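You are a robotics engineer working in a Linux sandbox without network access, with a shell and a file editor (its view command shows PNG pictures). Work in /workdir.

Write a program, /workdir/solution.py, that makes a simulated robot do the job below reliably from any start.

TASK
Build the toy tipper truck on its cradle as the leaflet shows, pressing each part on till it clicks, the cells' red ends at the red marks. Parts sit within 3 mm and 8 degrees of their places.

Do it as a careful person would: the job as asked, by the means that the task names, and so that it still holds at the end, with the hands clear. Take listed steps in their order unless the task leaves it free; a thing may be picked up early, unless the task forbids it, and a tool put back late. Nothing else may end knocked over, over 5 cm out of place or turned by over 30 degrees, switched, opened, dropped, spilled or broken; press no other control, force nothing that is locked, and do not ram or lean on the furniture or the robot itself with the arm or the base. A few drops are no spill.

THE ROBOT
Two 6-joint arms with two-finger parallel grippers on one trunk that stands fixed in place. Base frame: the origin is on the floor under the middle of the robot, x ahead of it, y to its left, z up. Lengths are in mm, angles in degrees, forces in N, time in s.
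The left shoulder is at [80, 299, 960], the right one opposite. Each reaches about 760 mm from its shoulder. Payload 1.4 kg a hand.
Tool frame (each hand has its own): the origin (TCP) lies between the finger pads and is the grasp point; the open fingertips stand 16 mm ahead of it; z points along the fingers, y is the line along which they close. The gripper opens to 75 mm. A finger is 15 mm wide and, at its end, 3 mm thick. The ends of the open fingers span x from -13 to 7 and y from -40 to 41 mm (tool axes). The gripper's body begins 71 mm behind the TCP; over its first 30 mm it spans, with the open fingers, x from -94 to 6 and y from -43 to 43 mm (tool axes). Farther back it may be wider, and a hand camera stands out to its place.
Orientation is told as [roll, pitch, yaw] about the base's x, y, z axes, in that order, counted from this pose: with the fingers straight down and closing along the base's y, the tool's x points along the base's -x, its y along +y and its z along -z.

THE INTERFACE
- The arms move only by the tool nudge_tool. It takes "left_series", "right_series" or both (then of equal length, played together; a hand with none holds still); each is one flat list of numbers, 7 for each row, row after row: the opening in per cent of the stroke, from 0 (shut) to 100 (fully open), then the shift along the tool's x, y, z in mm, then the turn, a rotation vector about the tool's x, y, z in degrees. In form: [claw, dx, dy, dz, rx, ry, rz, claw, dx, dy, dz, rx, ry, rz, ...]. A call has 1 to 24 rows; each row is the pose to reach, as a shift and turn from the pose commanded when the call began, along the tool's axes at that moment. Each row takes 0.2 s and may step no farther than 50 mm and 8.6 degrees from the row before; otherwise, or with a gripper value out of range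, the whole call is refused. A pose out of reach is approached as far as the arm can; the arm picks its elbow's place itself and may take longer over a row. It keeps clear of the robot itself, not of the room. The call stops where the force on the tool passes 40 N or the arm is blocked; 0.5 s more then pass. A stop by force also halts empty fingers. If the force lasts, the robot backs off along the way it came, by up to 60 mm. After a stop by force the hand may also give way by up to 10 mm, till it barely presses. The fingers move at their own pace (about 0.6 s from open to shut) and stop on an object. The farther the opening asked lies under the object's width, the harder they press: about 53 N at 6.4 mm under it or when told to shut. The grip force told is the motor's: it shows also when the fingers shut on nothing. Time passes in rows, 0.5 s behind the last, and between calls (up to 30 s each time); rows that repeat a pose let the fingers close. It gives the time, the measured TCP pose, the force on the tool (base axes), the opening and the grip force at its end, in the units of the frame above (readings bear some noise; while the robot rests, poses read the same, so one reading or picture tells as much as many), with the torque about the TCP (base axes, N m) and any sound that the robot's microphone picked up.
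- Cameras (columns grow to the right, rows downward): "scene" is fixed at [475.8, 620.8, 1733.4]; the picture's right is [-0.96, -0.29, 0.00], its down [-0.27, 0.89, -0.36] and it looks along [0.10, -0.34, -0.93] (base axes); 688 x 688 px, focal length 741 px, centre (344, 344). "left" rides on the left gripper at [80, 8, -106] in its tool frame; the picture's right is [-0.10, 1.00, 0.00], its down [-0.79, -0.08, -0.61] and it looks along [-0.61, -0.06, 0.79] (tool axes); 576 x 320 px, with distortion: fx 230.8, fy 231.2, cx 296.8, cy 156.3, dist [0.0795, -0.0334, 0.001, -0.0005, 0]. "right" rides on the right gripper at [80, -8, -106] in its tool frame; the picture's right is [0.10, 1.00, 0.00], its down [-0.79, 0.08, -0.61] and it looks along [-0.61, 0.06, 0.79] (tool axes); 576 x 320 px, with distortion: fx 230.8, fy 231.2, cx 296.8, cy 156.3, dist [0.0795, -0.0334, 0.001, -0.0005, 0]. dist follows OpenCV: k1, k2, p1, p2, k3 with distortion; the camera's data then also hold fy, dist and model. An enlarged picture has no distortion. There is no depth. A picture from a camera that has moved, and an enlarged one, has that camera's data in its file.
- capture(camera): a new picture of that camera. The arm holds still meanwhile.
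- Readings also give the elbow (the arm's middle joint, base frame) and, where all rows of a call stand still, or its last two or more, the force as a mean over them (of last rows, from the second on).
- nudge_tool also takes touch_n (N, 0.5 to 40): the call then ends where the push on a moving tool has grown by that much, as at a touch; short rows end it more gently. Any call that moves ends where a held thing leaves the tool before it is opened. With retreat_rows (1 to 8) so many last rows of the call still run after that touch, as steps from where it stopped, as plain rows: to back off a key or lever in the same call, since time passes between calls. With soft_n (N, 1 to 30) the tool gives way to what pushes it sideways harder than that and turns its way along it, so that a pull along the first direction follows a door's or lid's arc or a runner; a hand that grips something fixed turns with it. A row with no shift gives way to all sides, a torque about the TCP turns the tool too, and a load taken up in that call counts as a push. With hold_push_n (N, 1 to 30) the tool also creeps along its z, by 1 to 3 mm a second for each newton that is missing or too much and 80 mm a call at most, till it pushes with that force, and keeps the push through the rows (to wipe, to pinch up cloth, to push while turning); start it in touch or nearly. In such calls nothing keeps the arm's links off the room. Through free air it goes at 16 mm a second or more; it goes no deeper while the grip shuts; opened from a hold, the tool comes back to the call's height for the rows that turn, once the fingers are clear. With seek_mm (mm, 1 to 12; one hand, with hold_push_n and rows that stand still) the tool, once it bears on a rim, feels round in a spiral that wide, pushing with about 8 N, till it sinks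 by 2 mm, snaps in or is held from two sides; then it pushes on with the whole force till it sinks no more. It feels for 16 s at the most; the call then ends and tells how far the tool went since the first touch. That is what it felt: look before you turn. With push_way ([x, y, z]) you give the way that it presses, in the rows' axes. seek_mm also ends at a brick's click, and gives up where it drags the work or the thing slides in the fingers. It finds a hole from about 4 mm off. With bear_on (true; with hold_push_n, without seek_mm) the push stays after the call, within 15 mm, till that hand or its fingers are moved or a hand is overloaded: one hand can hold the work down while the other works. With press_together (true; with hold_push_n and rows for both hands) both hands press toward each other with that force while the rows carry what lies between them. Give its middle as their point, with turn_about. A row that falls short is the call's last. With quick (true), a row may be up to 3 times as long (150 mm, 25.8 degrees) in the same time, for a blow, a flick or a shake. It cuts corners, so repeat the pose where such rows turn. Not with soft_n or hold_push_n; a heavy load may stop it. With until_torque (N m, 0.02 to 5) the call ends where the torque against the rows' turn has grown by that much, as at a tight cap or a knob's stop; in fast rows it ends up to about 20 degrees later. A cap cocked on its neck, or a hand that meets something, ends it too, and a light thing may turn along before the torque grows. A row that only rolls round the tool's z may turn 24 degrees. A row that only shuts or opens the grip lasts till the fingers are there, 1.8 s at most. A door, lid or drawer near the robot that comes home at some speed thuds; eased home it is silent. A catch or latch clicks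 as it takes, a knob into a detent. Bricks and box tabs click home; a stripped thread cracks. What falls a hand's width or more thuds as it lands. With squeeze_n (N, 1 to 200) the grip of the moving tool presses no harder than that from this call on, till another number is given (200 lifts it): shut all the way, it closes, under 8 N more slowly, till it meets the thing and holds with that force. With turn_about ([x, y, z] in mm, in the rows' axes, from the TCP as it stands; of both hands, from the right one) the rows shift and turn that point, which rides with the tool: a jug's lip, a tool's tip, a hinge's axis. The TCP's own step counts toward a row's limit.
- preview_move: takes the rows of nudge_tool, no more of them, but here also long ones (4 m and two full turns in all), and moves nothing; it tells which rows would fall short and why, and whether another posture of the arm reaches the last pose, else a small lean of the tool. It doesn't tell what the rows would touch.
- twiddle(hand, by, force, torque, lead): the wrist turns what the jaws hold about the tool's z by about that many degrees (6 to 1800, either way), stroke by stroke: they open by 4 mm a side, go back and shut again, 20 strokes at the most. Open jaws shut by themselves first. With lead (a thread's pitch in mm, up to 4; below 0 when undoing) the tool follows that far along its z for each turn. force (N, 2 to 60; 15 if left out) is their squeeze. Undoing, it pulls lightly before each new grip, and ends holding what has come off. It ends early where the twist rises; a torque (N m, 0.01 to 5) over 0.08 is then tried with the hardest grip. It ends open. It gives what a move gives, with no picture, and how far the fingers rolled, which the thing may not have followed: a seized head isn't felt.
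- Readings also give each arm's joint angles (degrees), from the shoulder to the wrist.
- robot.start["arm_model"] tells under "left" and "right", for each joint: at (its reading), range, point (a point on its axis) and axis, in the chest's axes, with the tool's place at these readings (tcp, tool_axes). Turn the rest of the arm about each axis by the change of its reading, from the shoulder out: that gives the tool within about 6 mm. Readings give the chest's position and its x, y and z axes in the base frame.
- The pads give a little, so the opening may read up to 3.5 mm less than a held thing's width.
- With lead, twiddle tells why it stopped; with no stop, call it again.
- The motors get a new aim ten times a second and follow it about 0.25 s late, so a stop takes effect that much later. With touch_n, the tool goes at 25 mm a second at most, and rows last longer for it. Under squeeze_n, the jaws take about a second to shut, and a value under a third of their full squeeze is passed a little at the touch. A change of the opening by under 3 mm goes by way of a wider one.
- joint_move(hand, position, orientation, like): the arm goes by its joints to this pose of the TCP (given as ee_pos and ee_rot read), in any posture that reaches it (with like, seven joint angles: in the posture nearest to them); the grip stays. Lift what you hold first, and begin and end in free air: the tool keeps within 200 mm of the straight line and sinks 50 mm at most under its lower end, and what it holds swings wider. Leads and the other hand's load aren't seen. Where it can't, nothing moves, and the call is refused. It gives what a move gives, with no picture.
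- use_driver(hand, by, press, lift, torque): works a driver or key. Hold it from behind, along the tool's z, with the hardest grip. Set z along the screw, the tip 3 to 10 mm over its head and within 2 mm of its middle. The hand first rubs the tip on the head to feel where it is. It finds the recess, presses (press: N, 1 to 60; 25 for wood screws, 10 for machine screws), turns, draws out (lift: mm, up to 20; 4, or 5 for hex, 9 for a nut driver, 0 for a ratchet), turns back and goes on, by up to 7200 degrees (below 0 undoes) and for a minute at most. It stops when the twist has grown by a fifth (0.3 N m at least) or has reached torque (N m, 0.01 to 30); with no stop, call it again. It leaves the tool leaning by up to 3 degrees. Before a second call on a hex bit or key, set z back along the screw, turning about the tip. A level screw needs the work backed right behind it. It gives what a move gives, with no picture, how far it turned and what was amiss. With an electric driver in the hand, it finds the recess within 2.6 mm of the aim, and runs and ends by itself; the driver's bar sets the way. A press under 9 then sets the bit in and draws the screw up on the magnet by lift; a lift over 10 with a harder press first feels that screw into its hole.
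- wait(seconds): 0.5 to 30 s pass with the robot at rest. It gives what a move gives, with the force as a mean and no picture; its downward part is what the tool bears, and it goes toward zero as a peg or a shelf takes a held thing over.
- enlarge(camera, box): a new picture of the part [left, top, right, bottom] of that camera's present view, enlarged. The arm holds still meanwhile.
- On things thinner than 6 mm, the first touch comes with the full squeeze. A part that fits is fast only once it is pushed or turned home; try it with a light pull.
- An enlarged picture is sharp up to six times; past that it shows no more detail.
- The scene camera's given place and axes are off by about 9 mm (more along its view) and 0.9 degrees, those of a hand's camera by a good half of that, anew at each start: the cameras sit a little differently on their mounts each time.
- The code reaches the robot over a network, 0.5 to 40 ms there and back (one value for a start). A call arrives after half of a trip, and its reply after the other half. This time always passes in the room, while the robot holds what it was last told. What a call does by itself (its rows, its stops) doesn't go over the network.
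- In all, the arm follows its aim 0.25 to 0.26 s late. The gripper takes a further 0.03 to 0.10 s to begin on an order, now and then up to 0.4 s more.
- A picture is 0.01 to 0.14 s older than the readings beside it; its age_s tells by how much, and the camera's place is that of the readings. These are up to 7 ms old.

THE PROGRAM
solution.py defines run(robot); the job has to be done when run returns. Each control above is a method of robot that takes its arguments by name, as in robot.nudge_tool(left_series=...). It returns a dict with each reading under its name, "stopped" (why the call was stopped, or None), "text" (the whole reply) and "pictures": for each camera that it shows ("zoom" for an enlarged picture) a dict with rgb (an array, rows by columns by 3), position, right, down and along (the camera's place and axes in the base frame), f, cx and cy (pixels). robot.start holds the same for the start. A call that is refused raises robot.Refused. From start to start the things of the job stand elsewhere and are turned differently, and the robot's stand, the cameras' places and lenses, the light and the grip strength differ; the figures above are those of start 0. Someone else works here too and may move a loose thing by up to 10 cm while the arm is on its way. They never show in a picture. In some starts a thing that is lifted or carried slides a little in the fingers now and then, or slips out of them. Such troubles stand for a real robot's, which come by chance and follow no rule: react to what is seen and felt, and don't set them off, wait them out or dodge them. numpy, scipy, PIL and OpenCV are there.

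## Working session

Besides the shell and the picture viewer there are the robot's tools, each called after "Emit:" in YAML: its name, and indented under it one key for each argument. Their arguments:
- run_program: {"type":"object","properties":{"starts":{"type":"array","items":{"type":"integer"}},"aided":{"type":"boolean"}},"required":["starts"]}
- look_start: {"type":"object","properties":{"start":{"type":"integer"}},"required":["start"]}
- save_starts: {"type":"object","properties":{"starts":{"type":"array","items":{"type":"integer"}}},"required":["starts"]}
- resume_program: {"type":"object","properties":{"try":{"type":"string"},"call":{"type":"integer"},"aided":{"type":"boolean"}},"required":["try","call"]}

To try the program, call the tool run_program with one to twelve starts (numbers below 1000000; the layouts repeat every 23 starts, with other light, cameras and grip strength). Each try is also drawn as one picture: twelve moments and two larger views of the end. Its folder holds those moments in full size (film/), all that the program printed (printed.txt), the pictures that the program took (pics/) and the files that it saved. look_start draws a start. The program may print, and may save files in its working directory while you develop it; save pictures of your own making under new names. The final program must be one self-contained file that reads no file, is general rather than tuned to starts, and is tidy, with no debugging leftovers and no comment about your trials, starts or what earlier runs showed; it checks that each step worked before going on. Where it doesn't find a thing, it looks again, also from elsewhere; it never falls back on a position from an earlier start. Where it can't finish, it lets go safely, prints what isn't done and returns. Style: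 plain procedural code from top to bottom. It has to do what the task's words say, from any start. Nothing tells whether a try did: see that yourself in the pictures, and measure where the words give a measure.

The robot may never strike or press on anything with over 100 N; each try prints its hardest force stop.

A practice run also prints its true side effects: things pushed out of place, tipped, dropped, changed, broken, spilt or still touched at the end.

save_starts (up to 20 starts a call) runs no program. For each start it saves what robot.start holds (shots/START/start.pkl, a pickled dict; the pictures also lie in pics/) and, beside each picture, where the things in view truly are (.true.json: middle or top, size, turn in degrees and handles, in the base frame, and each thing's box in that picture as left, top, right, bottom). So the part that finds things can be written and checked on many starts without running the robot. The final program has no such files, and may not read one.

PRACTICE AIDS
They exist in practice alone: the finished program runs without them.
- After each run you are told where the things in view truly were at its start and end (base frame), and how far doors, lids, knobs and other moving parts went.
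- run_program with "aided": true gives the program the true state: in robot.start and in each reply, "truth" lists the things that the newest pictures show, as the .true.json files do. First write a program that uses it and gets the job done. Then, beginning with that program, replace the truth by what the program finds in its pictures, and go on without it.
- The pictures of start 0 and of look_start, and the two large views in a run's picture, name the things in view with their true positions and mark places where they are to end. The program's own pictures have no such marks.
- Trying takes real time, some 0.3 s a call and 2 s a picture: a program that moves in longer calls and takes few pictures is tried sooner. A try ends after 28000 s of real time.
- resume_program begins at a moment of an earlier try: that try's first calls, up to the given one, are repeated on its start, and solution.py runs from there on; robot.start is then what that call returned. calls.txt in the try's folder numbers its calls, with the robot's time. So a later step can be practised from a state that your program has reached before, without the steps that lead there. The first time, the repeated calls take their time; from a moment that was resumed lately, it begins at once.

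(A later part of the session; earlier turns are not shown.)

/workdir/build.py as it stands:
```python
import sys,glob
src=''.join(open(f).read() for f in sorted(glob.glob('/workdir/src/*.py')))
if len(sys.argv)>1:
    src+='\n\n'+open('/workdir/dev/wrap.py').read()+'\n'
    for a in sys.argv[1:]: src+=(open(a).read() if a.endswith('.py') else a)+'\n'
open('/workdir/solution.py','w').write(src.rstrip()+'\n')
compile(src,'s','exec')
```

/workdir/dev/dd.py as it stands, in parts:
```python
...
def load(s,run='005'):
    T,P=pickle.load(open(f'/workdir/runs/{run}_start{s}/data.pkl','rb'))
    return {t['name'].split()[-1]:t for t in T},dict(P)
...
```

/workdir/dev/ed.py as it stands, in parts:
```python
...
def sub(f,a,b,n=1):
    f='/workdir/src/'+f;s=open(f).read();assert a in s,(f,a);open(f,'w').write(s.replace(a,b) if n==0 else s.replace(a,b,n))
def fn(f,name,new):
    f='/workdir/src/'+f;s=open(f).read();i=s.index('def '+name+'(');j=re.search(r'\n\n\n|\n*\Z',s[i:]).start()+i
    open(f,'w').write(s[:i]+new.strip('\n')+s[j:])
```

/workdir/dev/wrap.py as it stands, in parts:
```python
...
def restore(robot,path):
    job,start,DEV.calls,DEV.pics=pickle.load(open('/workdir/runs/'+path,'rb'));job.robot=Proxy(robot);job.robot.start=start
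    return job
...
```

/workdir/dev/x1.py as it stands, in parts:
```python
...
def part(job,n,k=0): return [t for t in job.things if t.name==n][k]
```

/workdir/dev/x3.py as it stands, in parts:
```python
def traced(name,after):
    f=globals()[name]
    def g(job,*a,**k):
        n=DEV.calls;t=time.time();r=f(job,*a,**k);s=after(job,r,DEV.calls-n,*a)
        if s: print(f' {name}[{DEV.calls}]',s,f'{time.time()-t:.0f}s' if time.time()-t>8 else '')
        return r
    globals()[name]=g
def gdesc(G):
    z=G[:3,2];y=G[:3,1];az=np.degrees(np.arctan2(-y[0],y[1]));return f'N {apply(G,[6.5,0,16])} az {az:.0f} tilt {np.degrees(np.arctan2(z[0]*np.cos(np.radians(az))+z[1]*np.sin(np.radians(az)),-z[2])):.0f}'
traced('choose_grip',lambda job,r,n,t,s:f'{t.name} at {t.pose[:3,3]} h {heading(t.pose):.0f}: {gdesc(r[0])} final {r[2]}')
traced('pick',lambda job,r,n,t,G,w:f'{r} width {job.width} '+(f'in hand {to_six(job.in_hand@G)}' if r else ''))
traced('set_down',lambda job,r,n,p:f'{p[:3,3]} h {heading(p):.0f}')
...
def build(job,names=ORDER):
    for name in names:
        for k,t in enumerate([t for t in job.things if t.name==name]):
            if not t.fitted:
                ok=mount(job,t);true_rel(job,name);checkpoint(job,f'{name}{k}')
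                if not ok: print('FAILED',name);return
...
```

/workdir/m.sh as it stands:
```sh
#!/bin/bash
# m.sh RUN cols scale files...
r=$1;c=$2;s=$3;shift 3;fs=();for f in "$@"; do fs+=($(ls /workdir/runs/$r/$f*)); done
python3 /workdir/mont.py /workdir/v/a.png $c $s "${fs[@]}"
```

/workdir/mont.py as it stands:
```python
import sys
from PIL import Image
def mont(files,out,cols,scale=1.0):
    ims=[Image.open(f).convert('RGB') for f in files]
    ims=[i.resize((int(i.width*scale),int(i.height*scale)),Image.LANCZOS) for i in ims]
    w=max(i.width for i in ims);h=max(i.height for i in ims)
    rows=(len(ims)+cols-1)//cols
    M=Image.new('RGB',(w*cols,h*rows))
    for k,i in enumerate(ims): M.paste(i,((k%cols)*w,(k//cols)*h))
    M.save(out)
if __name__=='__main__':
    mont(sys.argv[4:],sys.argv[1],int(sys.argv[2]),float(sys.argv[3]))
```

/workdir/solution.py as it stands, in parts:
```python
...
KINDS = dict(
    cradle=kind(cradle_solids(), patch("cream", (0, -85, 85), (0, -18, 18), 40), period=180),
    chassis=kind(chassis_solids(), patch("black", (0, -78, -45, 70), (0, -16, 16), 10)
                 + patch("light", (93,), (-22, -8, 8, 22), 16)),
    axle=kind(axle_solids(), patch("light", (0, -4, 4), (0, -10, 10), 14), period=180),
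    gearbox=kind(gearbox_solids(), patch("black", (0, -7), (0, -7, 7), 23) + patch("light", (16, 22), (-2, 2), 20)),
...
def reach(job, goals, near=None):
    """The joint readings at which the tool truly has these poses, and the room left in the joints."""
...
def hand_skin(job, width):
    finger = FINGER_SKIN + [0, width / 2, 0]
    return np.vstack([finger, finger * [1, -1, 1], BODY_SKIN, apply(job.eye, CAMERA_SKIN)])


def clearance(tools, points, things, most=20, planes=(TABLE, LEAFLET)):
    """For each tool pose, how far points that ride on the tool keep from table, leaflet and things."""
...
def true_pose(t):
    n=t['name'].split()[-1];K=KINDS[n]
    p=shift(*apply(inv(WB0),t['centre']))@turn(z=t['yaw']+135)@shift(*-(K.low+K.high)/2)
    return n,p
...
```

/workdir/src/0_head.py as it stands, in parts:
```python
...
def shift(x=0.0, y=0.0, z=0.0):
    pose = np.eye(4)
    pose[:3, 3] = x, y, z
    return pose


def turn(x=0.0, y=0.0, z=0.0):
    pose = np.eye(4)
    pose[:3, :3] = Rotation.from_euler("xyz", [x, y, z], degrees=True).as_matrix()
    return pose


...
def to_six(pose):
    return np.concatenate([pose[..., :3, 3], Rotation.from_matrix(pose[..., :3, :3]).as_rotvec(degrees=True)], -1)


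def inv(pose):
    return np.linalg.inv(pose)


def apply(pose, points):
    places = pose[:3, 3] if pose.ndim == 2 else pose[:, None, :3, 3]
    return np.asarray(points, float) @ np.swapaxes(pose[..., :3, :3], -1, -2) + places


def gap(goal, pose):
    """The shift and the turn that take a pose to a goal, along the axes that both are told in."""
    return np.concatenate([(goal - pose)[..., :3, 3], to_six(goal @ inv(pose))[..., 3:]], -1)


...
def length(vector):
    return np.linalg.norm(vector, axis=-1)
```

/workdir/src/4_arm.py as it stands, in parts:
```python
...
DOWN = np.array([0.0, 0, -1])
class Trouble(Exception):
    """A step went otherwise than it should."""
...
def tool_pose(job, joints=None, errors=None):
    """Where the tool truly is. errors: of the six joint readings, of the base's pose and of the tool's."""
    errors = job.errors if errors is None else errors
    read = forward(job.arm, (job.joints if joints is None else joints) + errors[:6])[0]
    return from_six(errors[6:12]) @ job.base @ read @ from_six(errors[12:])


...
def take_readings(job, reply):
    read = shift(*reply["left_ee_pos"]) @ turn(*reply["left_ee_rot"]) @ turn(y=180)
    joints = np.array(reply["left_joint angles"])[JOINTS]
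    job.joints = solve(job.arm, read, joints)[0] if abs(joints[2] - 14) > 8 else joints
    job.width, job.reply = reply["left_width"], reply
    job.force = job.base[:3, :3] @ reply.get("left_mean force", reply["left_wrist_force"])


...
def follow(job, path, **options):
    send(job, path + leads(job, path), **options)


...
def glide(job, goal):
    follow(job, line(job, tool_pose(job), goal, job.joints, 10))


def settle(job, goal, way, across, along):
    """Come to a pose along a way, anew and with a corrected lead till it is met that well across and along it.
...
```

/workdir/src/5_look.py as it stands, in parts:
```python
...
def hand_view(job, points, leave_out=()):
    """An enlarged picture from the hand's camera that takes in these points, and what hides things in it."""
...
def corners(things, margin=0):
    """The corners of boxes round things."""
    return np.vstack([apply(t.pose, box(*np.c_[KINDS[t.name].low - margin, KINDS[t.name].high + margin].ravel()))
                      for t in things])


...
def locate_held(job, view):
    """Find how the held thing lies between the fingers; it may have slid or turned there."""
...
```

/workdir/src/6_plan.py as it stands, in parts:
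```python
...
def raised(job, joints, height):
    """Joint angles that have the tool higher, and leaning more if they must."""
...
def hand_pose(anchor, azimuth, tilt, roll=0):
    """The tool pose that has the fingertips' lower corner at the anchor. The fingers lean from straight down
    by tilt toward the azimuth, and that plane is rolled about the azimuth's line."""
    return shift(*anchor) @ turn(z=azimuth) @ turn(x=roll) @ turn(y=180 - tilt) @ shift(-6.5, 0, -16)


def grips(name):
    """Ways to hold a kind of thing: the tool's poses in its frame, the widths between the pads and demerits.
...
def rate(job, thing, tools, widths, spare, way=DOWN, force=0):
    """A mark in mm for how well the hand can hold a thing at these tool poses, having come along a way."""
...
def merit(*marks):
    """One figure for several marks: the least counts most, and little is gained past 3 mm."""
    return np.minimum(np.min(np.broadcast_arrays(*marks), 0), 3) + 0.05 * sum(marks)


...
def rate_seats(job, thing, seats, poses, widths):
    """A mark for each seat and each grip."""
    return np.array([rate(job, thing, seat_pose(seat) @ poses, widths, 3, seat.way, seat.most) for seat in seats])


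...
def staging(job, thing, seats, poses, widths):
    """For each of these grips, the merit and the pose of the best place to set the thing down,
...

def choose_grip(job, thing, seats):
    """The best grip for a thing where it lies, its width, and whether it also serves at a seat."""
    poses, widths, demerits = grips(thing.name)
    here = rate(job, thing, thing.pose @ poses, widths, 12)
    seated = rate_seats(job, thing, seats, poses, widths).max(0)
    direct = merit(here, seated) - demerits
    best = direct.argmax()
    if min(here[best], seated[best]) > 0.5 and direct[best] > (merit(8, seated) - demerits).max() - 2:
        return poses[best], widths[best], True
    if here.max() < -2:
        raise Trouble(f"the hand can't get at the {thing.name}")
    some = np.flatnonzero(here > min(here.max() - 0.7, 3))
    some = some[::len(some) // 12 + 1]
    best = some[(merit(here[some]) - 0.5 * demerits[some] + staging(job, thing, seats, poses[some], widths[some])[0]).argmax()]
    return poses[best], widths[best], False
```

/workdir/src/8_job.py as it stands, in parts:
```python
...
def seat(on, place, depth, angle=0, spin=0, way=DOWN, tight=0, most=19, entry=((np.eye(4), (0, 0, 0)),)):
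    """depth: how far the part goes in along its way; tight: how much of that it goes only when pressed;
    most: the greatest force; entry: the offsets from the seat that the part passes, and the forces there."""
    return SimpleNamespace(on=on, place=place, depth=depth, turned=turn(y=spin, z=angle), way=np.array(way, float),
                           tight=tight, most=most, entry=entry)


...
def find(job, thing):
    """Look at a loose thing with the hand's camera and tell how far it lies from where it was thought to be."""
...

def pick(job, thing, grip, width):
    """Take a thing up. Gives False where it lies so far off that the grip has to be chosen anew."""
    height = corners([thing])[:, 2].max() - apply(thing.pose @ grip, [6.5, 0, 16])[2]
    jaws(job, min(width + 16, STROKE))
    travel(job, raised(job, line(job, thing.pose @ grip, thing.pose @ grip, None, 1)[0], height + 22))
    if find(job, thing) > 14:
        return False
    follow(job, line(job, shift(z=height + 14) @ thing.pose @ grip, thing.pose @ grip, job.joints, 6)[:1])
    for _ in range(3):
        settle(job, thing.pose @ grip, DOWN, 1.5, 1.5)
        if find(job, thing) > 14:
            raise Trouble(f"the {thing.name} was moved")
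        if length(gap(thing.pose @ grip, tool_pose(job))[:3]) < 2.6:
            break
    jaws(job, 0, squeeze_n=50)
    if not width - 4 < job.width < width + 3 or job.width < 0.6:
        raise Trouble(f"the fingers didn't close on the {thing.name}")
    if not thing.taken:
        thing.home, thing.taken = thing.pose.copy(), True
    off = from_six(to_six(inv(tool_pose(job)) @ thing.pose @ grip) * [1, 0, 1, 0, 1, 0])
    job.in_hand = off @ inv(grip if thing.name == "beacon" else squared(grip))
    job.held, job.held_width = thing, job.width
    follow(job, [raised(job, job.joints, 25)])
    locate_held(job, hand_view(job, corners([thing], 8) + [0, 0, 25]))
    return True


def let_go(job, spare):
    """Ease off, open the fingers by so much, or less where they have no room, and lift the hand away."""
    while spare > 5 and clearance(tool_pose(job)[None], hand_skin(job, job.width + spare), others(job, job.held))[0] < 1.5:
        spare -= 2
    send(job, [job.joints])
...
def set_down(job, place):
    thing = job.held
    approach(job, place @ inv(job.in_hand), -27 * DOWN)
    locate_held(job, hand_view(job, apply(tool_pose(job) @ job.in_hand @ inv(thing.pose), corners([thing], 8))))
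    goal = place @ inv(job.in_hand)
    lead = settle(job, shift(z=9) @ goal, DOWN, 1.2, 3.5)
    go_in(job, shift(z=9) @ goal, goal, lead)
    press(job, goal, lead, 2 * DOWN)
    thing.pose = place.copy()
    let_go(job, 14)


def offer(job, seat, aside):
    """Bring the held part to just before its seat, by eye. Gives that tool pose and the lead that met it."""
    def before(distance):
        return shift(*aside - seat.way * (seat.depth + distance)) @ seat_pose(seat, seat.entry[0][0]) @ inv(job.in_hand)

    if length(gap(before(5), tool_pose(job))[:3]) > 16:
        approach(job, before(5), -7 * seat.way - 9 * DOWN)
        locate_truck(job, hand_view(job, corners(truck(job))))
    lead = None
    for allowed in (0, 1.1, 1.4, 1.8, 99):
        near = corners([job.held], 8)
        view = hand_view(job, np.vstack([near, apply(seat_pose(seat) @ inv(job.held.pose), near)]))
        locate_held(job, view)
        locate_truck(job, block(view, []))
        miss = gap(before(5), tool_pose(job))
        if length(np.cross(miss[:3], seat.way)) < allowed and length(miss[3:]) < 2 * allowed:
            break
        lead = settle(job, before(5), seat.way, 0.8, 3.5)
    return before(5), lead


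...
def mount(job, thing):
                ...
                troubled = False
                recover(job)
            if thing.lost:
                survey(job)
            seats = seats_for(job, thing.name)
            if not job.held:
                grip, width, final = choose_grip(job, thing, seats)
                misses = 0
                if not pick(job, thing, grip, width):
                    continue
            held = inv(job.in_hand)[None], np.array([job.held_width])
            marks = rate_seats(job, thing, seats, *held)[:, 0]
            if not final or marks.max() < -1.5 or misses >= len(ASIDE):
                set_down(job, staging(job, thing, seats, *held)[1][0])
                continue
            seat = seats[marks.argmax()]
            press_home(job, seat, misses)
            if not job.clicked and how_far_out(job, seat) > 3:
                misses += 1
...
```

View /workdir/v/a.png

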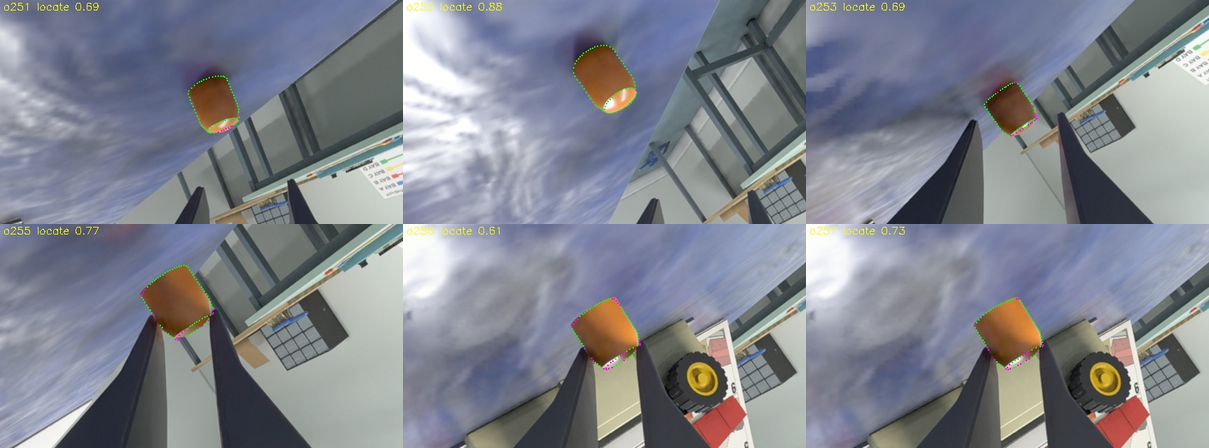

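```bash
cd /workdir && cat dev/ed.py /tmp/p3.py && python3 - <<'E'
import sys
sys.path.insert(0,'/workdir/dev')
from ed import *
fn('src/6_plan.py','grips','''def grips(name, far=False):
    """Ways to hold a kind of thing: the tool's poses in its frame, the widths between the pads and demerits.
    With far, also those that reach farthest and serve only to fetch it nearer."""
    def ways(width, anchors, azimuths, tilts, best, twist=0, roll=0, demerit=0.0):
        return [(turn(z=azimuth) @ hand_pose((-back, side, height), twist, tilt, roll), width,
                 demerit + abs(tilt - best) / 25 + (twist + roll) / 20 + k / 5)
                for k, (back, side, height) in enumerate(anchors) for azimuth in azimuths for tilt in tilts]

    if name == "chassis":
        found = (ways(54, [(50, 0, 8)], [180], range(10, 55, 4), 24)
                 + ways(54, [(10, 0, 6)], [0], range(0, 49, 4), 20, demerit=1))
    elif name == "axle":
        found = ways(30, [(6, 0, 8.5)], [0, 180], range(20, 53, 4), 28)
    elif name == "gearbox":
        found = (ways(26, [(-1, 0, 12.5), (3, 0, 12.5)], [180], range(0, 57, 4), 36)
                 + ways(26, [(6, 0, 12.5)], [0], range(0, 49, 4), 20))
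    elif name == "cell":
        found = ways(14, [(5, 0, -3.5)], [0, 180], range(-12, 49, 4), 24)
    elif name == "cover":
        found = ways(54, [(6, 0, 9)], [0, 180], range(10, 59, 4), 30)
    elif name == "wheel":
        found = (ways(44, [(4, 0, -5), (0, 0, -5), (-3, 0, -5)], [90, -90], range(16, 57, 4), 30)
                 + ways(44, [(-5.5, 0, -5), (-8, 0, -5)], [90, -90], range(40, 57, 4), 40, demerit=0.6))
    elif name == "cab":
        found = (ways(52, [(4, 0, 30)], [180, 0], range(10, 67, 4), 34)
                 + ways(52, [(16, 0, 30)], [180], range(50, 67, 2), 34))
    elif name == "bed":
        found = ways(58, [(0, 0, 14), (20, 0, 16), (40, 0, 22)], [180], range(10, 63, 4), 34)
        found += far * ways(3, [(39, 27.5, 33)], [180], range(40, 69, 2), 40, demerit=1)
        for twist in far * (0, 12, 24):
            found += ways(3, [(6, -59.5, 33)], [90], range(40, 69, 2), 40, twist=twist, demerit=1)
    else:
        found = ways(16, [(4, 0, 3)], range(-45, 46, 15), range(12, 53, 4), 28)
        for roll, back, height in far * ((0, 2, 7), (0, -1, 8), (18, 0, 7.5), (30, -1, 8), (42, -1, 8)):
            found += ways(16, [(back, 0, height)], [-0.8 * roll], range(48, 61), 28, roll=roll, demerit=1 - back / 5)
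    return [np.array(column) for column in zip(*found)]
''')
fn('src/6_plan.py','choose_grip','''def choose_grip(job, thing, seats):
    """The best grip for a thing where it lies, its width, and whether it also serves at a seat."""
    poses, widths, demerits = grips(thing.name)
    here = rate(job, thing, thing.pose @ poses, widths, 12)
    seated = rate_seats(job, thing, seats, poses, widths).max(0)
    direct = merit(here, seated) - demerits
    best = direct.argmax()
    if min(here[best], seated[best]) > 0.5 and direct[best] > (merit(8, seated) - demerits).max() - 2:
        return poses[best], widths[best], True
    poses, widths, demerits = grips(thing.name, far=True)
    here = rate(job, thing, thing.pose @ poses, widths, 12)
    if here.max() < -2:
        raise Trouble(f"the hand can't get at the {thing.name}")
    some = np.flatnonzero(here > min(here.max() - 0.7, 3))
    some = some[::len(some) // 12 + 1]
    later = staging(job, thing, seats, poses[some], widths[some])[0]
    best = some[(merit(here[some]) - 0.5 * demerits[some] + later).argmax()]
    return poses[best], widths[best], False
''')
sub('src/8_job.py','def pick(job, thing, grip, width):\n    """Take a thing up. Gives','def grasp(job, thing, grip, width, squeeze):\n    """Close the fingers on a thing. Gives')
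sub('src/8_job.py','squeeze_n=50','squeeze_n=squeeze')
sub('src/8_job.py','''    follow(job, [raised(job, job.joints, 25)])
    locate_held(job, hand_view(job, corners([thing], 8) + [0, 0, 25]))
    return True
''','''    return True


def look_at_held(job):
    job.held.pose = tool_pose(job) @ job.in_hand
    locate_held(job, hand_view(job, corners([job.held], 8)))
''')
sub('src/8_job.py','''    locate_held(job, hand_view(job, apply(tool_pose(job) @ job.in_hand @ inv(thing.pose), corners([thing], 8))))
''','''    look_at_held(job)
''')
sub('src/8_job.py','''def offer(job''','''def draw_near(job):
    """Slide the held thing over the table toward the arm."""
    toward = (apply(job.base, job.arm.points[0]) - job.held.pose[:3, 3]) * [1, 1, 0]
    step = shift(*50 * toward / length(toward))
    job.held.pose = step @ job.held.pose
    glide(job, shift(z=1.5) @ step @ tool_pose(job))
    let_go(job, 14)


def offer(job''')
sub('src/8_job.py','''                if not pick(job, thing, grip, width):
                    continue
''','''                by_the_tips = thing.name == "beacon" and not final
                if not grasp(job, thing, grip, width, 10 if by_the_tips else 50):
                    continue
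                if by_the_tips:
                    draw_near(job)
                    continue
                follow(job, [raised(job, job.joints, 25)])
                look_at_held(job)
''')
sub('dev/x3.py',"traced('pick',lambda job,r,n,t,G,w:f'{r} width {job.width} '+(f'in hand {to_six(job.in_hand@G)}' if r else ''))","traced('grasp',lambda job,r,n,t,G,w,s:f'{r} width {job.width} '+(f'in hand {to_six(job.in_hand@G)}' if r else ''))\ntraced('draw_near',lambda job,r,n:'done')")
E
cat > dev/r.py <<'E'
def run(robot):
    global TRIES
    TRIES=6
    job=restore(robot,'026_start0/ck_bed0.pkl');take_readings(job,robot.start)
    build(job)
E
python3 build.py dev/x1.py dev/x3.py dev/r.py
```

```text
import re
def sub(f,a,b,n=1):
    f='/workdir/src/'+f;s=open(f).read();assert a in s,(f,a);open(f,'w').write(s.replace(a,b) if n==0 else s.replace(a,b,n))
def fn(f,name,new):
    f='/workdir/src/'+f;s=open(f).read();i=s.index('def '+name+'(');j=re.search(r'\n\n\n|\n*\Z',s[i:]).start()+i
    open(f,'w').write(s[:i]+new.strip('\n')+s[j:])
import os;os.environ['OMP_NUM_THREADS']='1'
exec(open('/workdir/solution.py').read())
import json,glob
job0,start,_,_=pickle.load(open("/workdir/runs/024_start0/ck_cab0.pkl","rb"))
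for s in map(int,__import__('sys').argv[1:]):
    job=copy.deepcopy(job0);job.things=[];T=json.load(open(f'/workdir/shots/{s}/pics/000_scene.true.json'))['things']
    job.robot=SimpleNamespace(capture=lambda **k:dict(truth=T));survey(job);print('== start',s)
    for name in ORDER:
        if name not in ("cab","bed","beacon"):
            for t in [t for t in job.things if t.name==name]: t.pose=seat_pose(seats_for(job,name)[0]);t.fitted=True
            continue
        for t in [t for t in job.things if t.name==name]:
            if name=='wheel' and t.pose[1,3]>0: t.pose=t.pose@turn(z=180)
            seats=seats_for(job,name);t0=time.time()
            for k in range(3):
                try: G,w,final=choose_grip(job,t,seats)
                except Trouble as e: print('   !!!',e,t.pose[:3,3]);G=None;break
                here=rate(job,t,(t.pose@G)[None],np.array([w]),12)[0]
                if final: break
                m,pl=staging(job,t,seats,G[None],np.array([w]));t.pose=pl[0];print(f'    here {here:.1f} stage merit {m[0]:.1f}')
            if G is None: t.pose=seat_pose(seats[0]);t.fitted=True;continue
            m=rate_seats(job,t,seats,G[None],np.array([w]))[:,0];se=seats[m.argmax()];t.pose=seat_pose(se);t.fitted=True
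            print(f'    here {here:.1f} seat {m} q {reach(job,t.pose@G)[0]} {time.time()-t0:.0f}s')Traceback (most recent call last):
  File "<stdin>", line 4, in <module>
  File "/workdir/dev/ed.py", line 5, in fn
    f='/workdir/src/'+f;s=open(f).read();i=s.index('def '+name+'(');j=re.search(r'\n\n\n|\n*\Z',s[i:]).start()+i
                          ~~~~^^^
FileNotFoundError: [Errno 2] No such file or directory: '/workdir/src/src/6_plan.py'
```

Emit:
resume_program:
  try: "026_start0"
  call: 605
  aided: true

```text
start 0: the program ran to its end; ended at 1087 s after 69 calls; force stops 0; side effects: none; picture: runs/027_start0/film.png
truly, at the start (base frame, mm): truck chassis middle [546.0, 263.0, 765.0], turned -135.0 degrees; drive gearbox middle [512.0, 330.0, 759.0], turned -40.0 degrees; front axle middle [423.0, 254.0, 755.0], turned -51.0 degrees; truck wheel middle [439.0, 73.0, 776.0], turned -135.0 degrees; truck wheel middle [382.0, 17.0, 776.0], turned -135.0 degrees; truck wheel middle [482.0, 30.0, 776.0], turned -135.0 degrees; truck wheel middle [425.0, -26.0, 776.0], turned -135.0 degrees; pen cell middle [365.0, 169.0, 761.0], turned -135.0 degrees; pen cell middle [393.0, 142.0, 761.0], turned -135.0 degrees; battery cover middle [600.0, 417.0, 758.0], turned -133.0 degrees; truck cab middle [681.0, 368.0, 776.0], turned -128.0 degrees; roof beacon middle [770.0, 439.0, 756.0], turned -136.0 degrees; tipper bed middle [786.0, 354.0, 769.0], turned -135.0 degrees
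truly, at the end (base frame, mm): truck chassis middle [598.0, 175.0, 805.0], turned -135.0 degrees; truck wheel middle [617.0, 247.0, 799.0], turned -134.0 degrees; truck wheel middle [532.0, 161.0, 798.0], turned -135.0 degrees; truck wheel middle [584.0, 108.0, 798.0], turned -135.0 degrees; truck wheel middle [671.0, 195.0, 799.0], turned -134.0 degrees; battery cover middle [593.0, 169.0, 805.0], turned -135.0 degrees; truck cab middle [554.0, 131.0, 834.0], turned -134.0 degrees; roof beacon middle [759.0, 501.0, 756.0], turned 167.0 degrees; tipper bed middle [622.0, 198.0, 837.0], turned -134.0 degrees; truck leaflet middle [748.0, 79.0, 881.0], turned -136.0 degrees
 choose_grip[605] beacon at [-305.6  -66.6    0. ] h 146: N [-1.   0.2  7. ] az -14 tilt 57 final False 
  o251 locate share 0.61 n 66 d [-4.1  1.5  1.5  0.   0.2  0. ] 0.9s
beacon: the hand can't reach there
 choose_grip[615] beacon at [-309.7  -65.1    1.5] h 146: N [ 0.  -0.   8.5] az -24 tilt 60 final False 
  o252 locate share 0.71 n 63 d [ 1.9  1.9 -0.   0.2  0.2 -0. ] 0.6s
  o253 locate share 0.67 n 70 d [ 0.4  1.2 -0.4  0.   0.1  0. ] 0.8s
  o254 locate share 0.66 n 71 d [-0.9 -0.6 -0.3 -0.   0.1  0. ] 0.7s
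beacon: the fingers didn't close on the beacon
 choose_grip[636] beacon at [-308.3  -62.6    0.8] h 146: N [0.  0.  8.5] az -24 tilt 57 final False 
  o255 locate share 0.08 n 66 d [-6.6 -1.9  2.7  0.  -0.  -0. ] 0.7s
beacon: the beacon isn't where it was
  refound beacon [-330.4  -99.8    0.1    0.     0.   -79. ]
 choose_grip[647] beacon at [-330.4  -99.8    0.1] h 149: N [0.  0.  8.5] az -24 tilt 57 final False 
  o256 locate share 0.47 n 61 d [-4.1  4.9  3.1 -0.1 -0.  -0. ] 0.7s
beacon: the hand can't reach there
 choose_grip[655] beacon at [-334.5  -94.9    3.2] h 149: N [0.  0.  8.5] az -24 tilt 61 final False 
  o257 locate share 0.51 n 67 d [-0.4 -1.3  0.2 -0.1 -0.   0. ] 0.6s
  o258 locate share 0.48 n 71 d [ 1.1  2.9 -0.9  0.   0.1 -0. ] 0.8s
  o259 locate share 0.51 n 72 d [ 0.6  0.2  0.2  0.   0.  -0. ] 0.7s
beacon: the fingers didn't close on the beacon
 choose_grip[669] beacon at [-333.3  -93.2    2.8] h 149: N [0.  0.  8.5] az -24 tilt 61 final False 
  o260 locate share 0.11 n 65 d [-6.6 -1.   2.2  0.  -0.  -0. ] 0.9s
beacon: the beacon isn't where it was
  TRUE chassis [-0.4 -1.6 40.   0. ] 0 []
== CK beacon0 call 674 clock 1085.9 real 239
FAILED beacon
```

```bash
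cd /workdir && python3 - <<'E'
import sys
sys.path.insert(0,'/workdir/dev')
from ed import *
fn('6_plan.py','grips','''def grips(name, far=False):
    """Ways to hold a kind of thing: the tool's poses in its frame, the widths between the pads and demerits.
    With far, also those that reach farthest and serve only to fetch it nearer."""
    def ways(width, anchors, azimuths, tilts, best, twist=0, roll=0, demerit=0.0):
        return [(turn(z=azimuth) @ hand_pose((-back, side, height), twist, tilt, roll), width,
                 demerit + abs(tilt - best) / 25 + (twist + roll) / 20 + k / 5)
                for k, (back, side, height) in enumerate(anchors) for azimuth in azimuths for tilt in tilts]

    if name == "chassis":
        found = (ways(54, [(50, 0, 8)], [180], range(10, 55, 4), 24)
                 + ways(54, [(10, 0, 6)], [0], range(0, 49, 4), 20, demerit=1))
    elif name == "axle":
        found = ways(30, [(6, 0, 8.5)], [0, 180], range(20, 53, 4), 28)
    elif name == "gearbox":
        found = (ways(26, [(-1, 0, 12.5), (3, 0, 12.5)], [180], range(0, 57, 4), 36)
                 + ways(26, [(6, 0, 12.5)], [0], range(0, 49, 4), 20))
    elif name == "cell":
        found = ways(14, [(5, 0, -3.5)], [0, 180], range(-12, 49, 4), 24)
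    elif name == "cover":
        found = ways(54, [(6, 0, 9)], [0, 180], range(10, 59, 4), 30)
    elif name == "wheel":
        found = (ways(44, [(4, 0, -5), (0, 0, -5), (-3, 0, -5)], [90, -90], range(16, 57, 4), 30)
                 + ways(44, [(-5.5, 0, -5), (-8, 0, -5)], [90, -90], range(40, 57, 4), 40, demerit=0.6))
    elif name == "cab":
        found = (ways(52, [(4, 0, 30)], [180, 0], range(10, 67, 4), 34)
                 + ways(52, [(16, 0, 30)], [180], range(50, 67, 2), 34))
    elif name == "bed":
        found = ways(58, [(0, 0, 14), (20, 0, 16), (40, 0, 22)], [180], range(10, 63, 4), 34)
        found += far * ways(3, [(39, 27.5, 33)], [180], range(40, 69, 2), 40, demerit=1)
        for twist in far * (0, 12, 24):
            found += ways(3, [(6, -59.5, 33)], [90], range(40, 69, 2), 40, twist=twist, demerit=1)
    else:
        found = ways(16, [(3, 0, 4)], range(-45, 46, 15), range(12, 53, 4), 28)
        for roll, back, height in far * ((0, 2, 7), (0, -1, 8), (18, 0, 7.5), (30, -1, 8), (42, -1, 8)):
            found += ways(16, [(back, 0, height)], [-0.8 * roll], range(48, 61), 28, roll=roll, demerit=1 - back / 5)
    return [np.array(column) for column in zip(*found)]
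''')
fn('6_plan.py','choose_grip','''def choose_grip(job, thing, seats):
    """The best grip for a thing where it lies, its width, and whether it also serves at a seat."""
    poses, widths, demerits = grips(thing.name)
    here = rate(job, thing, thing.pose @ poses, widths, 12)
    seated = rate_seats(job, thing, seats, poses, widths).max(0)
    direct = merit(here, seated) - demerits
    best = direct.argmax()
    if min(here[best], seated[best]) > 0.5 and direct[best] > (merit(8, seated) - demerits).max() - 2:
        return poses[best], widths[best], True
    poses, widths, demerits = grips(thing.name, far=True)
    here = rate(job, thing, thing.pose @ poses, widths, 12)
    if here.max() < -2:
        raise Trouble(f"the hand can't get at the {thing.name}")
    some = np.flatnonzero(here > min(here.max() - 0.7, 3))
    some = some[::len(some) // 12 + 1]
    later = staging(job, thing, seats, poses[some], widths[some])[0]
    best = some[(merit(here[some]) - 0.5 * demerits[some] + later).argmax()]
    return poses[best], widths[best], False
''')
sub('8_job.py','def pick(job, thing, grip, width):\n    """Take a thing up. Gives','def grasp(job, thing, grip, width, squeeze):\n    """Close the fingers on a thing. Gives')
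sub('8_job.py','squeeze_n=50','squeeze_n=squeeze')
sub('8_job.py','''    follow(job, [raised(job, job.joints, 25)])
    locate_held(job, hand_view(job, corners([thing], 8) + [0, 0, 25]))
    return True
''','''    return True


def look_at_held(job):
    job.held.pose = tool_pose(job) @ job.in_hand
    locate_held(job, hand_view(job, corners([job.held], 8)))
''')
sub('8_job.py','''    locate_held(job, hand_view(job, apply(tool_pose(job) @ job.in_hand @ inv(thing.pose), corners([thing], 8))))
''','''    look_at_held(job)
''')
sub('8_job.py','''def offer(job''','''def draw_near(job):
    """Slide the held thing over the table toward the arm."""
    toward = (apply(job.base, job.arm.points[0]) - job.held.pose[:3, 3]) * [1, 1, 0]
    step = shift(*50 * toward / length(toward))
    job.held.pose = step @ job.held.pose
    glide(job, shift(z=1.5) @ step @ tool_pose(job))
    let_go(job, 14)


def offer(job''')
sub('8_job.py','''                if not pick(job, thing, grip, width):
                    continue
''','''                by_the_tips = thing.name == "beacon" and not final
                if not grasp(job, thing, grip, width, 6 if by_the_tips else 50):
                    continue
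                if by_the_tips:
                    draw_near(job)
                    continue
                follow(job, [raised(job, job.joints, 25)])
                look_at_held(job)
''')
sub('../dev/x3.py',"traced('pick',lambda job,r,n,t,G,w:f'{r} width {job.width} '+(f'in hand {to_six(job.in_hand@G)}' if r else ''))","traced('grasp',lambda job,r,n,t,G,w,s:f'{r} width {job.width} '+(f'in hand {to_six(job.in_hand@G)} q {job.joints}' if r else ''))\ntraced('draw_near',lambda job,r,n:'done')")
E
python3 build.py dev/x1.py dev/x3.py dev/r.py && cat > /tmp/q.py <<'E'
import os;os.environ['OMP_NUM_THREADS']='1'
exec(open('/workdir/solution.py').read())
job,start,_,_=pickle.load(open("/workdir/runs/026_start0/ck_bed0.pkl","rb"))
t=part(job,'beacon');P,W,D=grips('beacon',True)
for d in (0,4,8,12):
  pose=shift(-308,-63,0)@turn(z=146)@shift(d)
  m=rate(job,t,pose@P,W,12);q,room=reach(job,pose@P)
  print('d',d)
  for k in range(len(P)-65,len(P),13):
    b=k+m[k:k+13].argmax();print('  ',gdesc(P[b]),round(m[b],1),q[b],round(room[b],1))
E
python3 /tmp/q.py; ./m.sh 027_start0 3 0.7 o252 o253 o254 o257 o258 o259
```

```text
d 0
   N [-2.  0.  7.] az -0 tilt 59 -7.9 [-10.7  91.3  18.4  12.1  91.    1.5] -3.0
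   N [1. 0. 8.] az -0 tilt 60 -9.7 [-10.7  92.1  17.4  11.3  91.    1.4] -4.0
   N [0.  0.  7.5] az -14 tilt 59 -3.4 [ -9.8  88.8  24.7   7.6  88.7 -20.8] 3.4
   N [ 0.9 -0.4  8. ] az -24 tilt 57 -0.4 [ -8.6  90.   22.3  10.   89.8 -35.1] 0.9
   N [ 0.8 -0.6  8. ] az -34 tilt 56 -3.3 [ -7.5  85.7  34.2   0.8  91.4 -48.7] 12.8
d 4
   N [-2.  0.  7.] az -0 tilt 48 -99.0 [-10.7 104.5  17.4  46.6  90.9   1.5] -99.0
   N [1. 0. 8.] az -0 tilt 48 -99.0 [-10.7  99.9  17.4  45.4  90.9   1.5] -99.0
   N [ 0.  -0.   7.5] az -14 tilt 60 -6.0 [ -9.9  91.1  20.7   8.4  88.3 -20.8] -0.6
   N [ 0.9 -0.4  8. ] az -24 tilt 61 -0.4 [ -9.4  86.9  31.2   0.9  86.8 -35.3] 9.8
   N [ 0.8 -0.6  8. ] az -34 tilt 56 -3.3 [ -7.6  88.4  28.6   3.7  91.4 -48.7] 7.3
d 8
   N [-2.  0.  7.] az -0 tilt 48 -99.0 [-10.7  82.   17.4  34.7  90.9   1.5] -99.0
   N [1. 0. 8.] az -0 tilt 48 -99.0 [-10.7  92.6  17.4  42.1  90.9   1.5] -99.0
   N [0.  0.  7.5] az -14 tilt 49 -99.0 [ -8.7  80.   25.8  26.1  93.3 -19.9] -99.0
   N [ 0.9 -0.4  8. ] az -24 tilt 61 -0.4 [ -9.4  90.3  24.3   4.5  86.8 -35.3] 2.9
   N [ 0.8 -0.6  8. ] az -34 tilt 56 -3.3 [ -7.6  92.9  19.4   8.5  91.4 -48.7] -2.0
d 12
   N [-2.  0.  7.] az -0 tilt 48 -99.0 [-10.7  82.9  17.4  36.6  90.9   1.5] -99.0
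   N [1. 0. 8.] az -0 tilt 48 -99.0 [-10.7 105.   17.4  50.6  90.9   1.5] -99.0
   N [0.  0.  7.5] az -14 tilt 49 -99.0 [ -8.7  82.1  20.9  28.5  93.3 -20. ] -99.0
   N [ 0.9 -0.4  8. ] az -24 tilt 62 -3.4 [ -9.6  93.7  17.9   6.7  86.  -35.4] -3.4
   N [ 0.8 -0.6  8. ] az -34 tilt 59 -3.3 [ -8.3  91.3  24.    3.4  88.4 -49.1] 2.7
```

View /workdir/v/a.png

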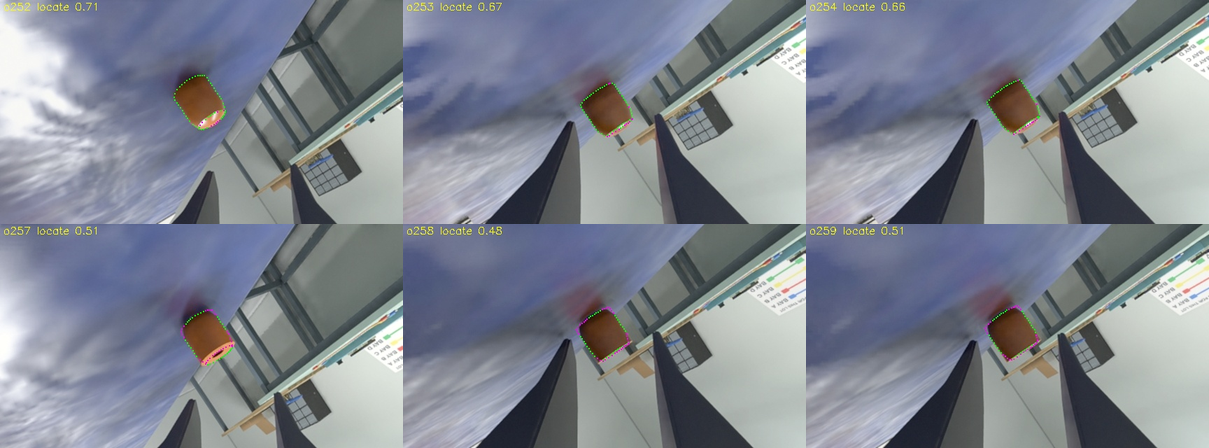

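```bash
cd /workdir && cat > /tmp/q.py <<'E'
import os;os.environ['OMP_NUM_THREADS']='1'
exec(open('/workdir/solution.py').read())
import json
job,start,_,_=pickle.load(open("/workdir/runs/026_start0/ck_bed0.pkl","rb"))
ax=apply(job.base,job.arm.points[0]);print(ax)
for s in list(range(12))+[23,46]:
    T=json.load(open(f'/workdir/shots/{s}/pics/000_scene.true.json'))['things']
    P={n:p for n,p in (true_pose(t) for t in T if t['name'].split()[-1] in KINDS)}
    print(s,[(n,P[n][:2,3].round().tolist(),int(length(P[n][:2,3]-ax[:2]))) for n in('beacon','bed') if n in P],[ (t['name'],t['centre'],t['yaw']) for t in T if 'cradle' in t['name']])
t=part(job,'beacon')
pose=shift(-308,-63,0)@turn(z=146)
for roll in (0,6,12,18,24):
  for h in (6,8,10):
    P=np.array([turn(z=-0.8*roll)@hand_pose((0,0,h),0,tilt,roll) for tilt in np.arange(50,63,.5)])
    c=clearance(pose@P,hand_skin(job,26),[]);k=np.flatnonzero(c>0).max() if (c>0).any() else 0
    ds=np.arange(-20,20,.5);q,room=reach(job,np.array([pose@shift(d)@P[k] for d in ds]))
    print(roll,h,'tilt',50+k/2,'clear %.1f'%c[k],'extra reach',ds[room>-2].max())
E
python3 /tmp/q.py; ./m.sh 026_start0 2 1.6 o252 o255
```

```text
[ 294.9 -470.4  171.2]
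0 [('beacon', [-306.0, -67.0], 723), ('bed', [-257.0, 5.0], 728)] []
1 [('beacon', [-285.0, -60.0], 710), ('bed', [-212.0, 6.0], 695)] []
2 [('beacon', [-248.0, -128.0], 642), ('bed', [-233.0, 22.0], 721)] []
3 [('beacon', [-241.0, -76.0], 665), ('bed', [-236.0, 8.0], 714)] []
4 [('beacon', [-194.0, -72.0], 630), ('bed', [-196.0, 16.0], 691)] []
5 [('beacon', [-284.0, -76.0], 700), ('bed', [-199.0, 26.0], 700)] []
6 [('beacon', [-301.0, -97.0], 702), ('bed', [-253.0, 9.0], 727)] []
7 [('beacon', [-294.0, -97.0], 696), ('bed', [-196.0, 8.0], 685)] []
8 [('beacon', [-257.0, -86.0], 672), ('bed', [-248.0, 7.0], 722)] []
9 [('beacon', [-293.0, -113.0], 687), ('bed', [-246.0, 25.0], 733)] []
10 [('beacon', [-271.0, -77.0], 689), ('bed', [-209.0, 14.0], 699)] []
11 [('beacon', [-298.0, -76.0], 712), ('bed', [-212.0, 17.0], 703)] []
23 [('beacon', [-306.0, -67.0], 723), ('bed', [-258.0, 4.0], 728)] []
46 [('beacon', [-306.0, -67.0], 723), ('bed', [-257.0, 5.0], 728)] []
0 6 tilt 55.5 clear 0.8 extra reach -13.0
0 8 tilt 56.5 clear 0.1 extra reach -9.5
0 10 tilt 57.0 clear 0.7 extra reach -8.0
6 6 tilt 55.5 clear 1.1 extra reach -12.0
6 8 tilt 56.5 clear 0.3 extra reach -9.0
6 10 tilt 57.0 clear 0.9 extra reach -7.0
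12 6 tilt 56.0 clear 0.0 extra reach -8.0
12 8 tilt 56.5 clear 0.7 extra reach -6.5
12 10 tilt 57.0 clear 1.3 extra reach -4.5
18 6 tilt 56.0 clear 0.4 extra reach -3.5
18 8 tilt 56.5 clear 1.1 extra reach -2.0
18 10 tilt 57.5 clear 0.4 extra reach 0.5
24 6 tilt 50.0 clear -0.5 extra reach -14.0
24 8 tilt 57.0 clear 0.3 extra reach 4.5
24 10 tilt 57.5 clear 1.0 extra reach 5.5
```

View /workdir/v/a.png

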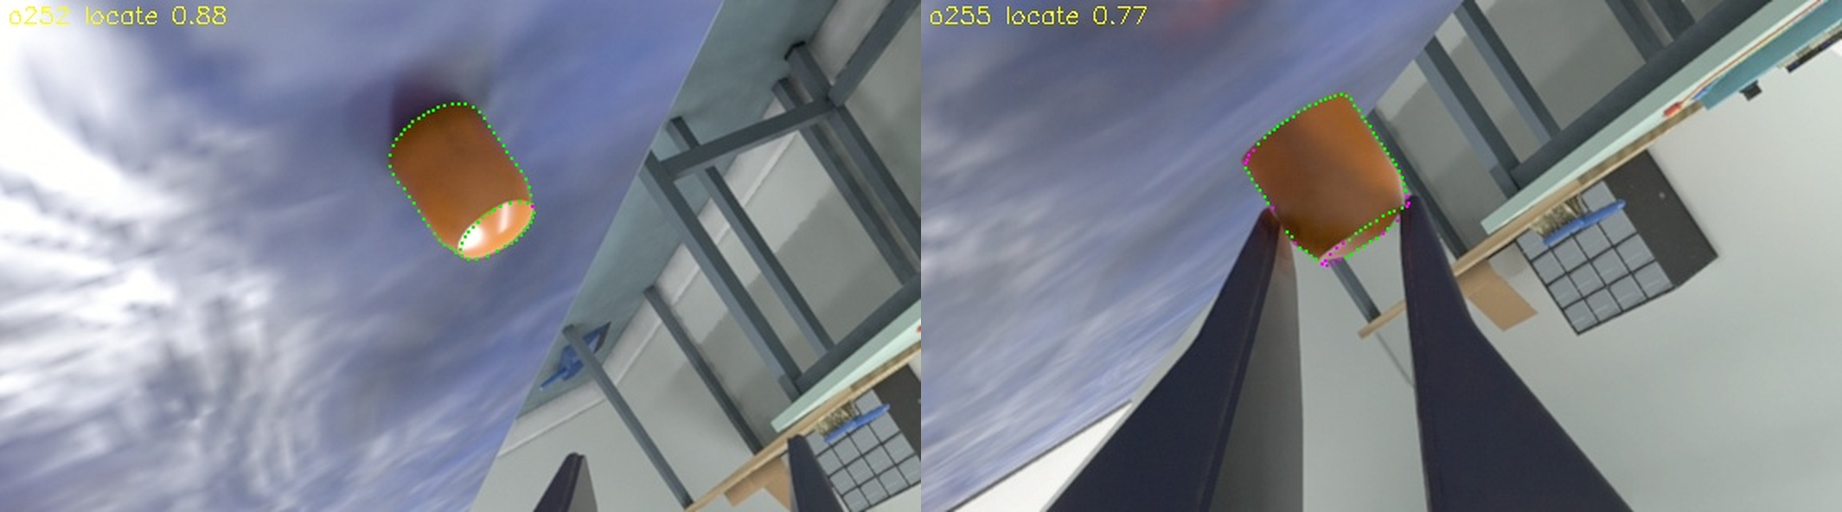

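```bash
cd /workdir && python3 - <<'E'
import sys
sys.path.insert(0,'/workdir/dev')
from ed import *
sub('6_plan.py','''        for roll, back, height in far * ((0, 2, 7), (0, -1, 8), (18, 0, 7.5), (30, -1, 8), (42, -1, 8)):
            found += ways(16, [(back, 0, height)], [-0.8 * roll], range(48, 61), 28, roll=roll, demerit=1 - back / 5)
''','''        for roll, back, height in far * ((0, 3, 6), (0, 0, 7.5), (12, 0, 7.5), (18, 0, 7.5), (24, 0, 7.5), (29, 0, 8)):
            found += ways(16, [(back, 0, height)], [-0.8 * roll], np.arange(50, 59, 0.5), 28, roll=roll, demerit=1 - back / 5)
''')
sub('6_plan.py','''    some = np.flatnonzero(here > min(here.max() - 0.7, 3))
''','''    if thing.name == "beacon":
        return poses[(merit(here) - demerits).argmax()], widths[0], False
    some = np.flatnonzero(here > min(here.max() - 0.7, 3))
''')
sub('8_job.py','''    for _ in range(3):
        settle(job, thing.pose @ grip, DOWN, 1.5, 1.5)
        if find(job, thing) > 14:
            raise Trouble(f"the {thing.name} was moved")
        if length(gap(thing.pose @ grip, tool_pose(job))[:3]) < 2.6:
            break
''','''    allowed = 1.6 if thing.name == "beacon" else 2.6
    for _ in range(4):
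        settle(job, thing.pose @ grip, DOWN, 0.6 * allowed, 0.6 * allowed)
        if find(job, thing) > 14:
            raise Trouble(f"the {thing.name} was moved")
        if length(gap(thing.pose @ grip, tool_pose(job))[:3]) < allowed:
            break
''')
E
python3 build.py dev/x1.py dev/x3.py dev/r.py
```

```text
(no output)
```

Emit:
resume_program:
  try: "026_start0"
  call: 605
  aided: true

```text
start 0: the program ran to its end; ended at 1113 s after 78 calls; force stops 0; side effects: none; picture: runs/028_start0/film.png
truly, at the start (base frame, mm): truck chassis middle [546.0, 263.0, 765.0], turned -135.0 degrees; drive gearbox middle [512.0, 330.0, 759.0], turned -40.0 degrees; front axle middle [423.0, 254.0, 755.0], turned -51.0 degrees; truck wheel middle [439.0, 73.0, 776.0], turned -135.0 degrees; truck wheel middle [382.0, 17.0, 776.0], turned -135.0 degrees; truck wheel middle [482.0, 30.0, 776.0], turned -135.0 degrees; truck wheel middle [425.0, -26.0, 776.0], turned -135.0 degrees; pen cell middle [365.0, 169.0, 761.0], turned -135.0 degrees; pen cell middle [393.0, 142.0, 761.0], turned -135.0 degrees; battery cover middle [600.0, 417.0, 758.0], turned -133.0 degrees; truck cab middle [681.0, 368.0, 776.0], turned -128.0 degrees; roof beacon middle [770.0, 439.0, 756.0], turned -136.0 degrees; tipper bed middle [786.0, 354.0, 769.0], turned -135.0 degrees
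truly, at the end (base frame, mm): truck chassis middle [598.0, 175.0, 805.0], turned -135.0 degrees; truck wheel middle [617.0, 247.0, 799.0], turned -134.0 degrees; truck wheel middle [532.0, 161.0, 798.0], turned -135.0 degrees; truck wheel middle [584.0, 108.0, 798.0], turned -135.0 degrees; truck wheel middle [671.0, 195.0, 799.0], turned -134.0 degrees; battery cover middle [593.0, 169.0, 805.0], turned -135.0 degrees; truck cab middle [554.0, 131.0, 834.0], turned -134.0 degrees; roof beacon middle [557.0, 134.0, 865.0], turned -154.0 degrees; tipper bed middle [622.0, 198.0, 837.0], turned -134.0 degrees; truck leaflet middle [748.0, 79.0, 881.0], turned -136.0 degrees; toy motor middle [788.0, -67.0, 758.0], turned -151.0 degrees; toy motor middle [721.0, -130.0, 758.0], turned -134.0 degrees; toy motor middle [770.0, -107.0, 790.0], turned -166.0 degrees; toy motor middle [750.0, -111.0, 758.0], turned 32.0 degrees; toy motor middle [764.0, -115.0, 773.0], turned -127.0 degrees; toy motor middle [714.0, -170.0, 792.0], turned -35.0 degrees
1 -0.1  0. ] 0.7s
 grasp[642] True width 15.7 in hand [ 2.2 -0.  -0.9 -0.   0.8 -0. ] q [ -9.2  88.3  26.4   5.3  88.8 -28.2] 47s
 draw_near[646] done 
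 choose_grip[646] beacon at [-266.8  -89.1    0.6] h 146: N [-3.  0.  4.] az -0 tilt 52 final True 
  o257 locate share 0.83 n 71 d [-4.1 -5.3  0.2  0.1  0.2 -0. ] 0.6s
  o258 locate share 0.75 n 78 d [ 1.2  2.5 -0.3  0.   0.1 -0. ] 0.7s
  o259 locate share 0.74 n 78 d [-0.2  0.1 -0.2  0.   0.1 -0. ] 0.6s
 grasp[659] True width 14.5 in hand [ 0.   0.   0.5  0.  -0.4  0. ] q [-10.7  73.4  50.7   5.   91.5   1. ] 21s
  o260 locate share 0.75 n 75 d [ 0.   0.3  0.3  0.  -0.1 -0. ] 0.4s
  o261 locate share 0.95 n 57 d [-0.7  0.7  0.2 -0.1 -0.2 -2.3] 0.7s
  o262 locate_hand share 0.36 n 1153 d [-1.5  0.8  0.9  0.   0.1 -0.1] 0.9s
  o263 locate_truck share 0.37 n 1149 d [-0. -0.  0. -0.  0. -0.] 0.7s
  o264 locate share 0.74 n 54 d [-0.   0.   0.   0.   0.1  0. ] 0.4s
  o265 locate share 0.79 n 55 d [ 0.2 -0.2 -0.   1.7  1.2  0.3] 0.7s
  o266 locate_hand share 0.46 n 665 d [-0.1  0.2  0.   0.  -0.   0. ] 0.6s
  o267 locate_truck share 0.45 n 664 d [-0.   0.   0.   0.  -0.   0.1] 0.5s
  o268 locate share 0.70 n 53 d [ 0.   0.   0.   0.1  0.  -0. ] 0.4s
  o269 locate share 0.73 n 53 d [ 0.2 -0.2 -0.   1.8  1.2 -0.1] 0.5s
  o270 locate_hand share 0.47 n 662 d [ 1.   0.7 -0.4  0.  -0.1 -0.1] 0.5s
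  o271 locate_truck share 0.49 n 661 d [-0.  -0.  -0.   0.  -0.   0.1] 0.5s
  o272 locate share 0.70 n 59 d [-0.  -0.  -0.   0.1  0.1  0. ] 0.3s
  o273 locate share 0.79 n 60 d [-0.2  0.4  0.  -2.7 -1.5 -1.2] 0.6s
  o274 locate_hand share 0.47 n 721 d [ 0.5  0.4 -0.3  0.  -0.  -0. ] 0.6s
  o275 locate_truck share 0.46 n 721 d [-0. -0.  0.  0. -0.  0.] 0.5s
  o276 locate share 0.82 n 60 d [-0.1 -0.   0.   0.   0.   0. ] 0.4s
  o277 locate share 0.74 n 59 d [ 0.3 -0.4 -0.1  3.2  2.1  1.4] 0.5s
  o278 locate_hand share 0.56 n 713 d [-0.1 -0.  -0.1  0.  -0.   0. ] 0.4s
  o279 locate_truck share 0.56 n 715 d [-0.  0.  0. -0.  0. -0.] 0.4s
 offer[677] 16 calls aside [0. 0. 0.] miss [-0.6  0.2  1.3 -0.2 -0.   0.2] q [ 22.2  26.8 110.3 -10.5 103.   11.3] 62s
 go_in[678] off [-0.6  0.8  3.6  0.8  0.4 -0. ] lead [ 0.1  0.6  0.6 -0.8  0.3  0.2] 
  [679] heard: snap
 press[679] F [ 0.   0.  -3.3] off [-0.  -0.5 -2.8  0.2  0.2  0.2] read [-1.4  0.7  2.6] 
 press_home[679] clicked True read [-1.4  0.7  2.6] 67s
  TRUE chassis [-0.4 -1.6 40.   0. ] 0 [('beacon', '[ 61.    0.   69.1 -19. ]', 0)]
== CK beacon0 call 683 clock 1113.3 real 166
```

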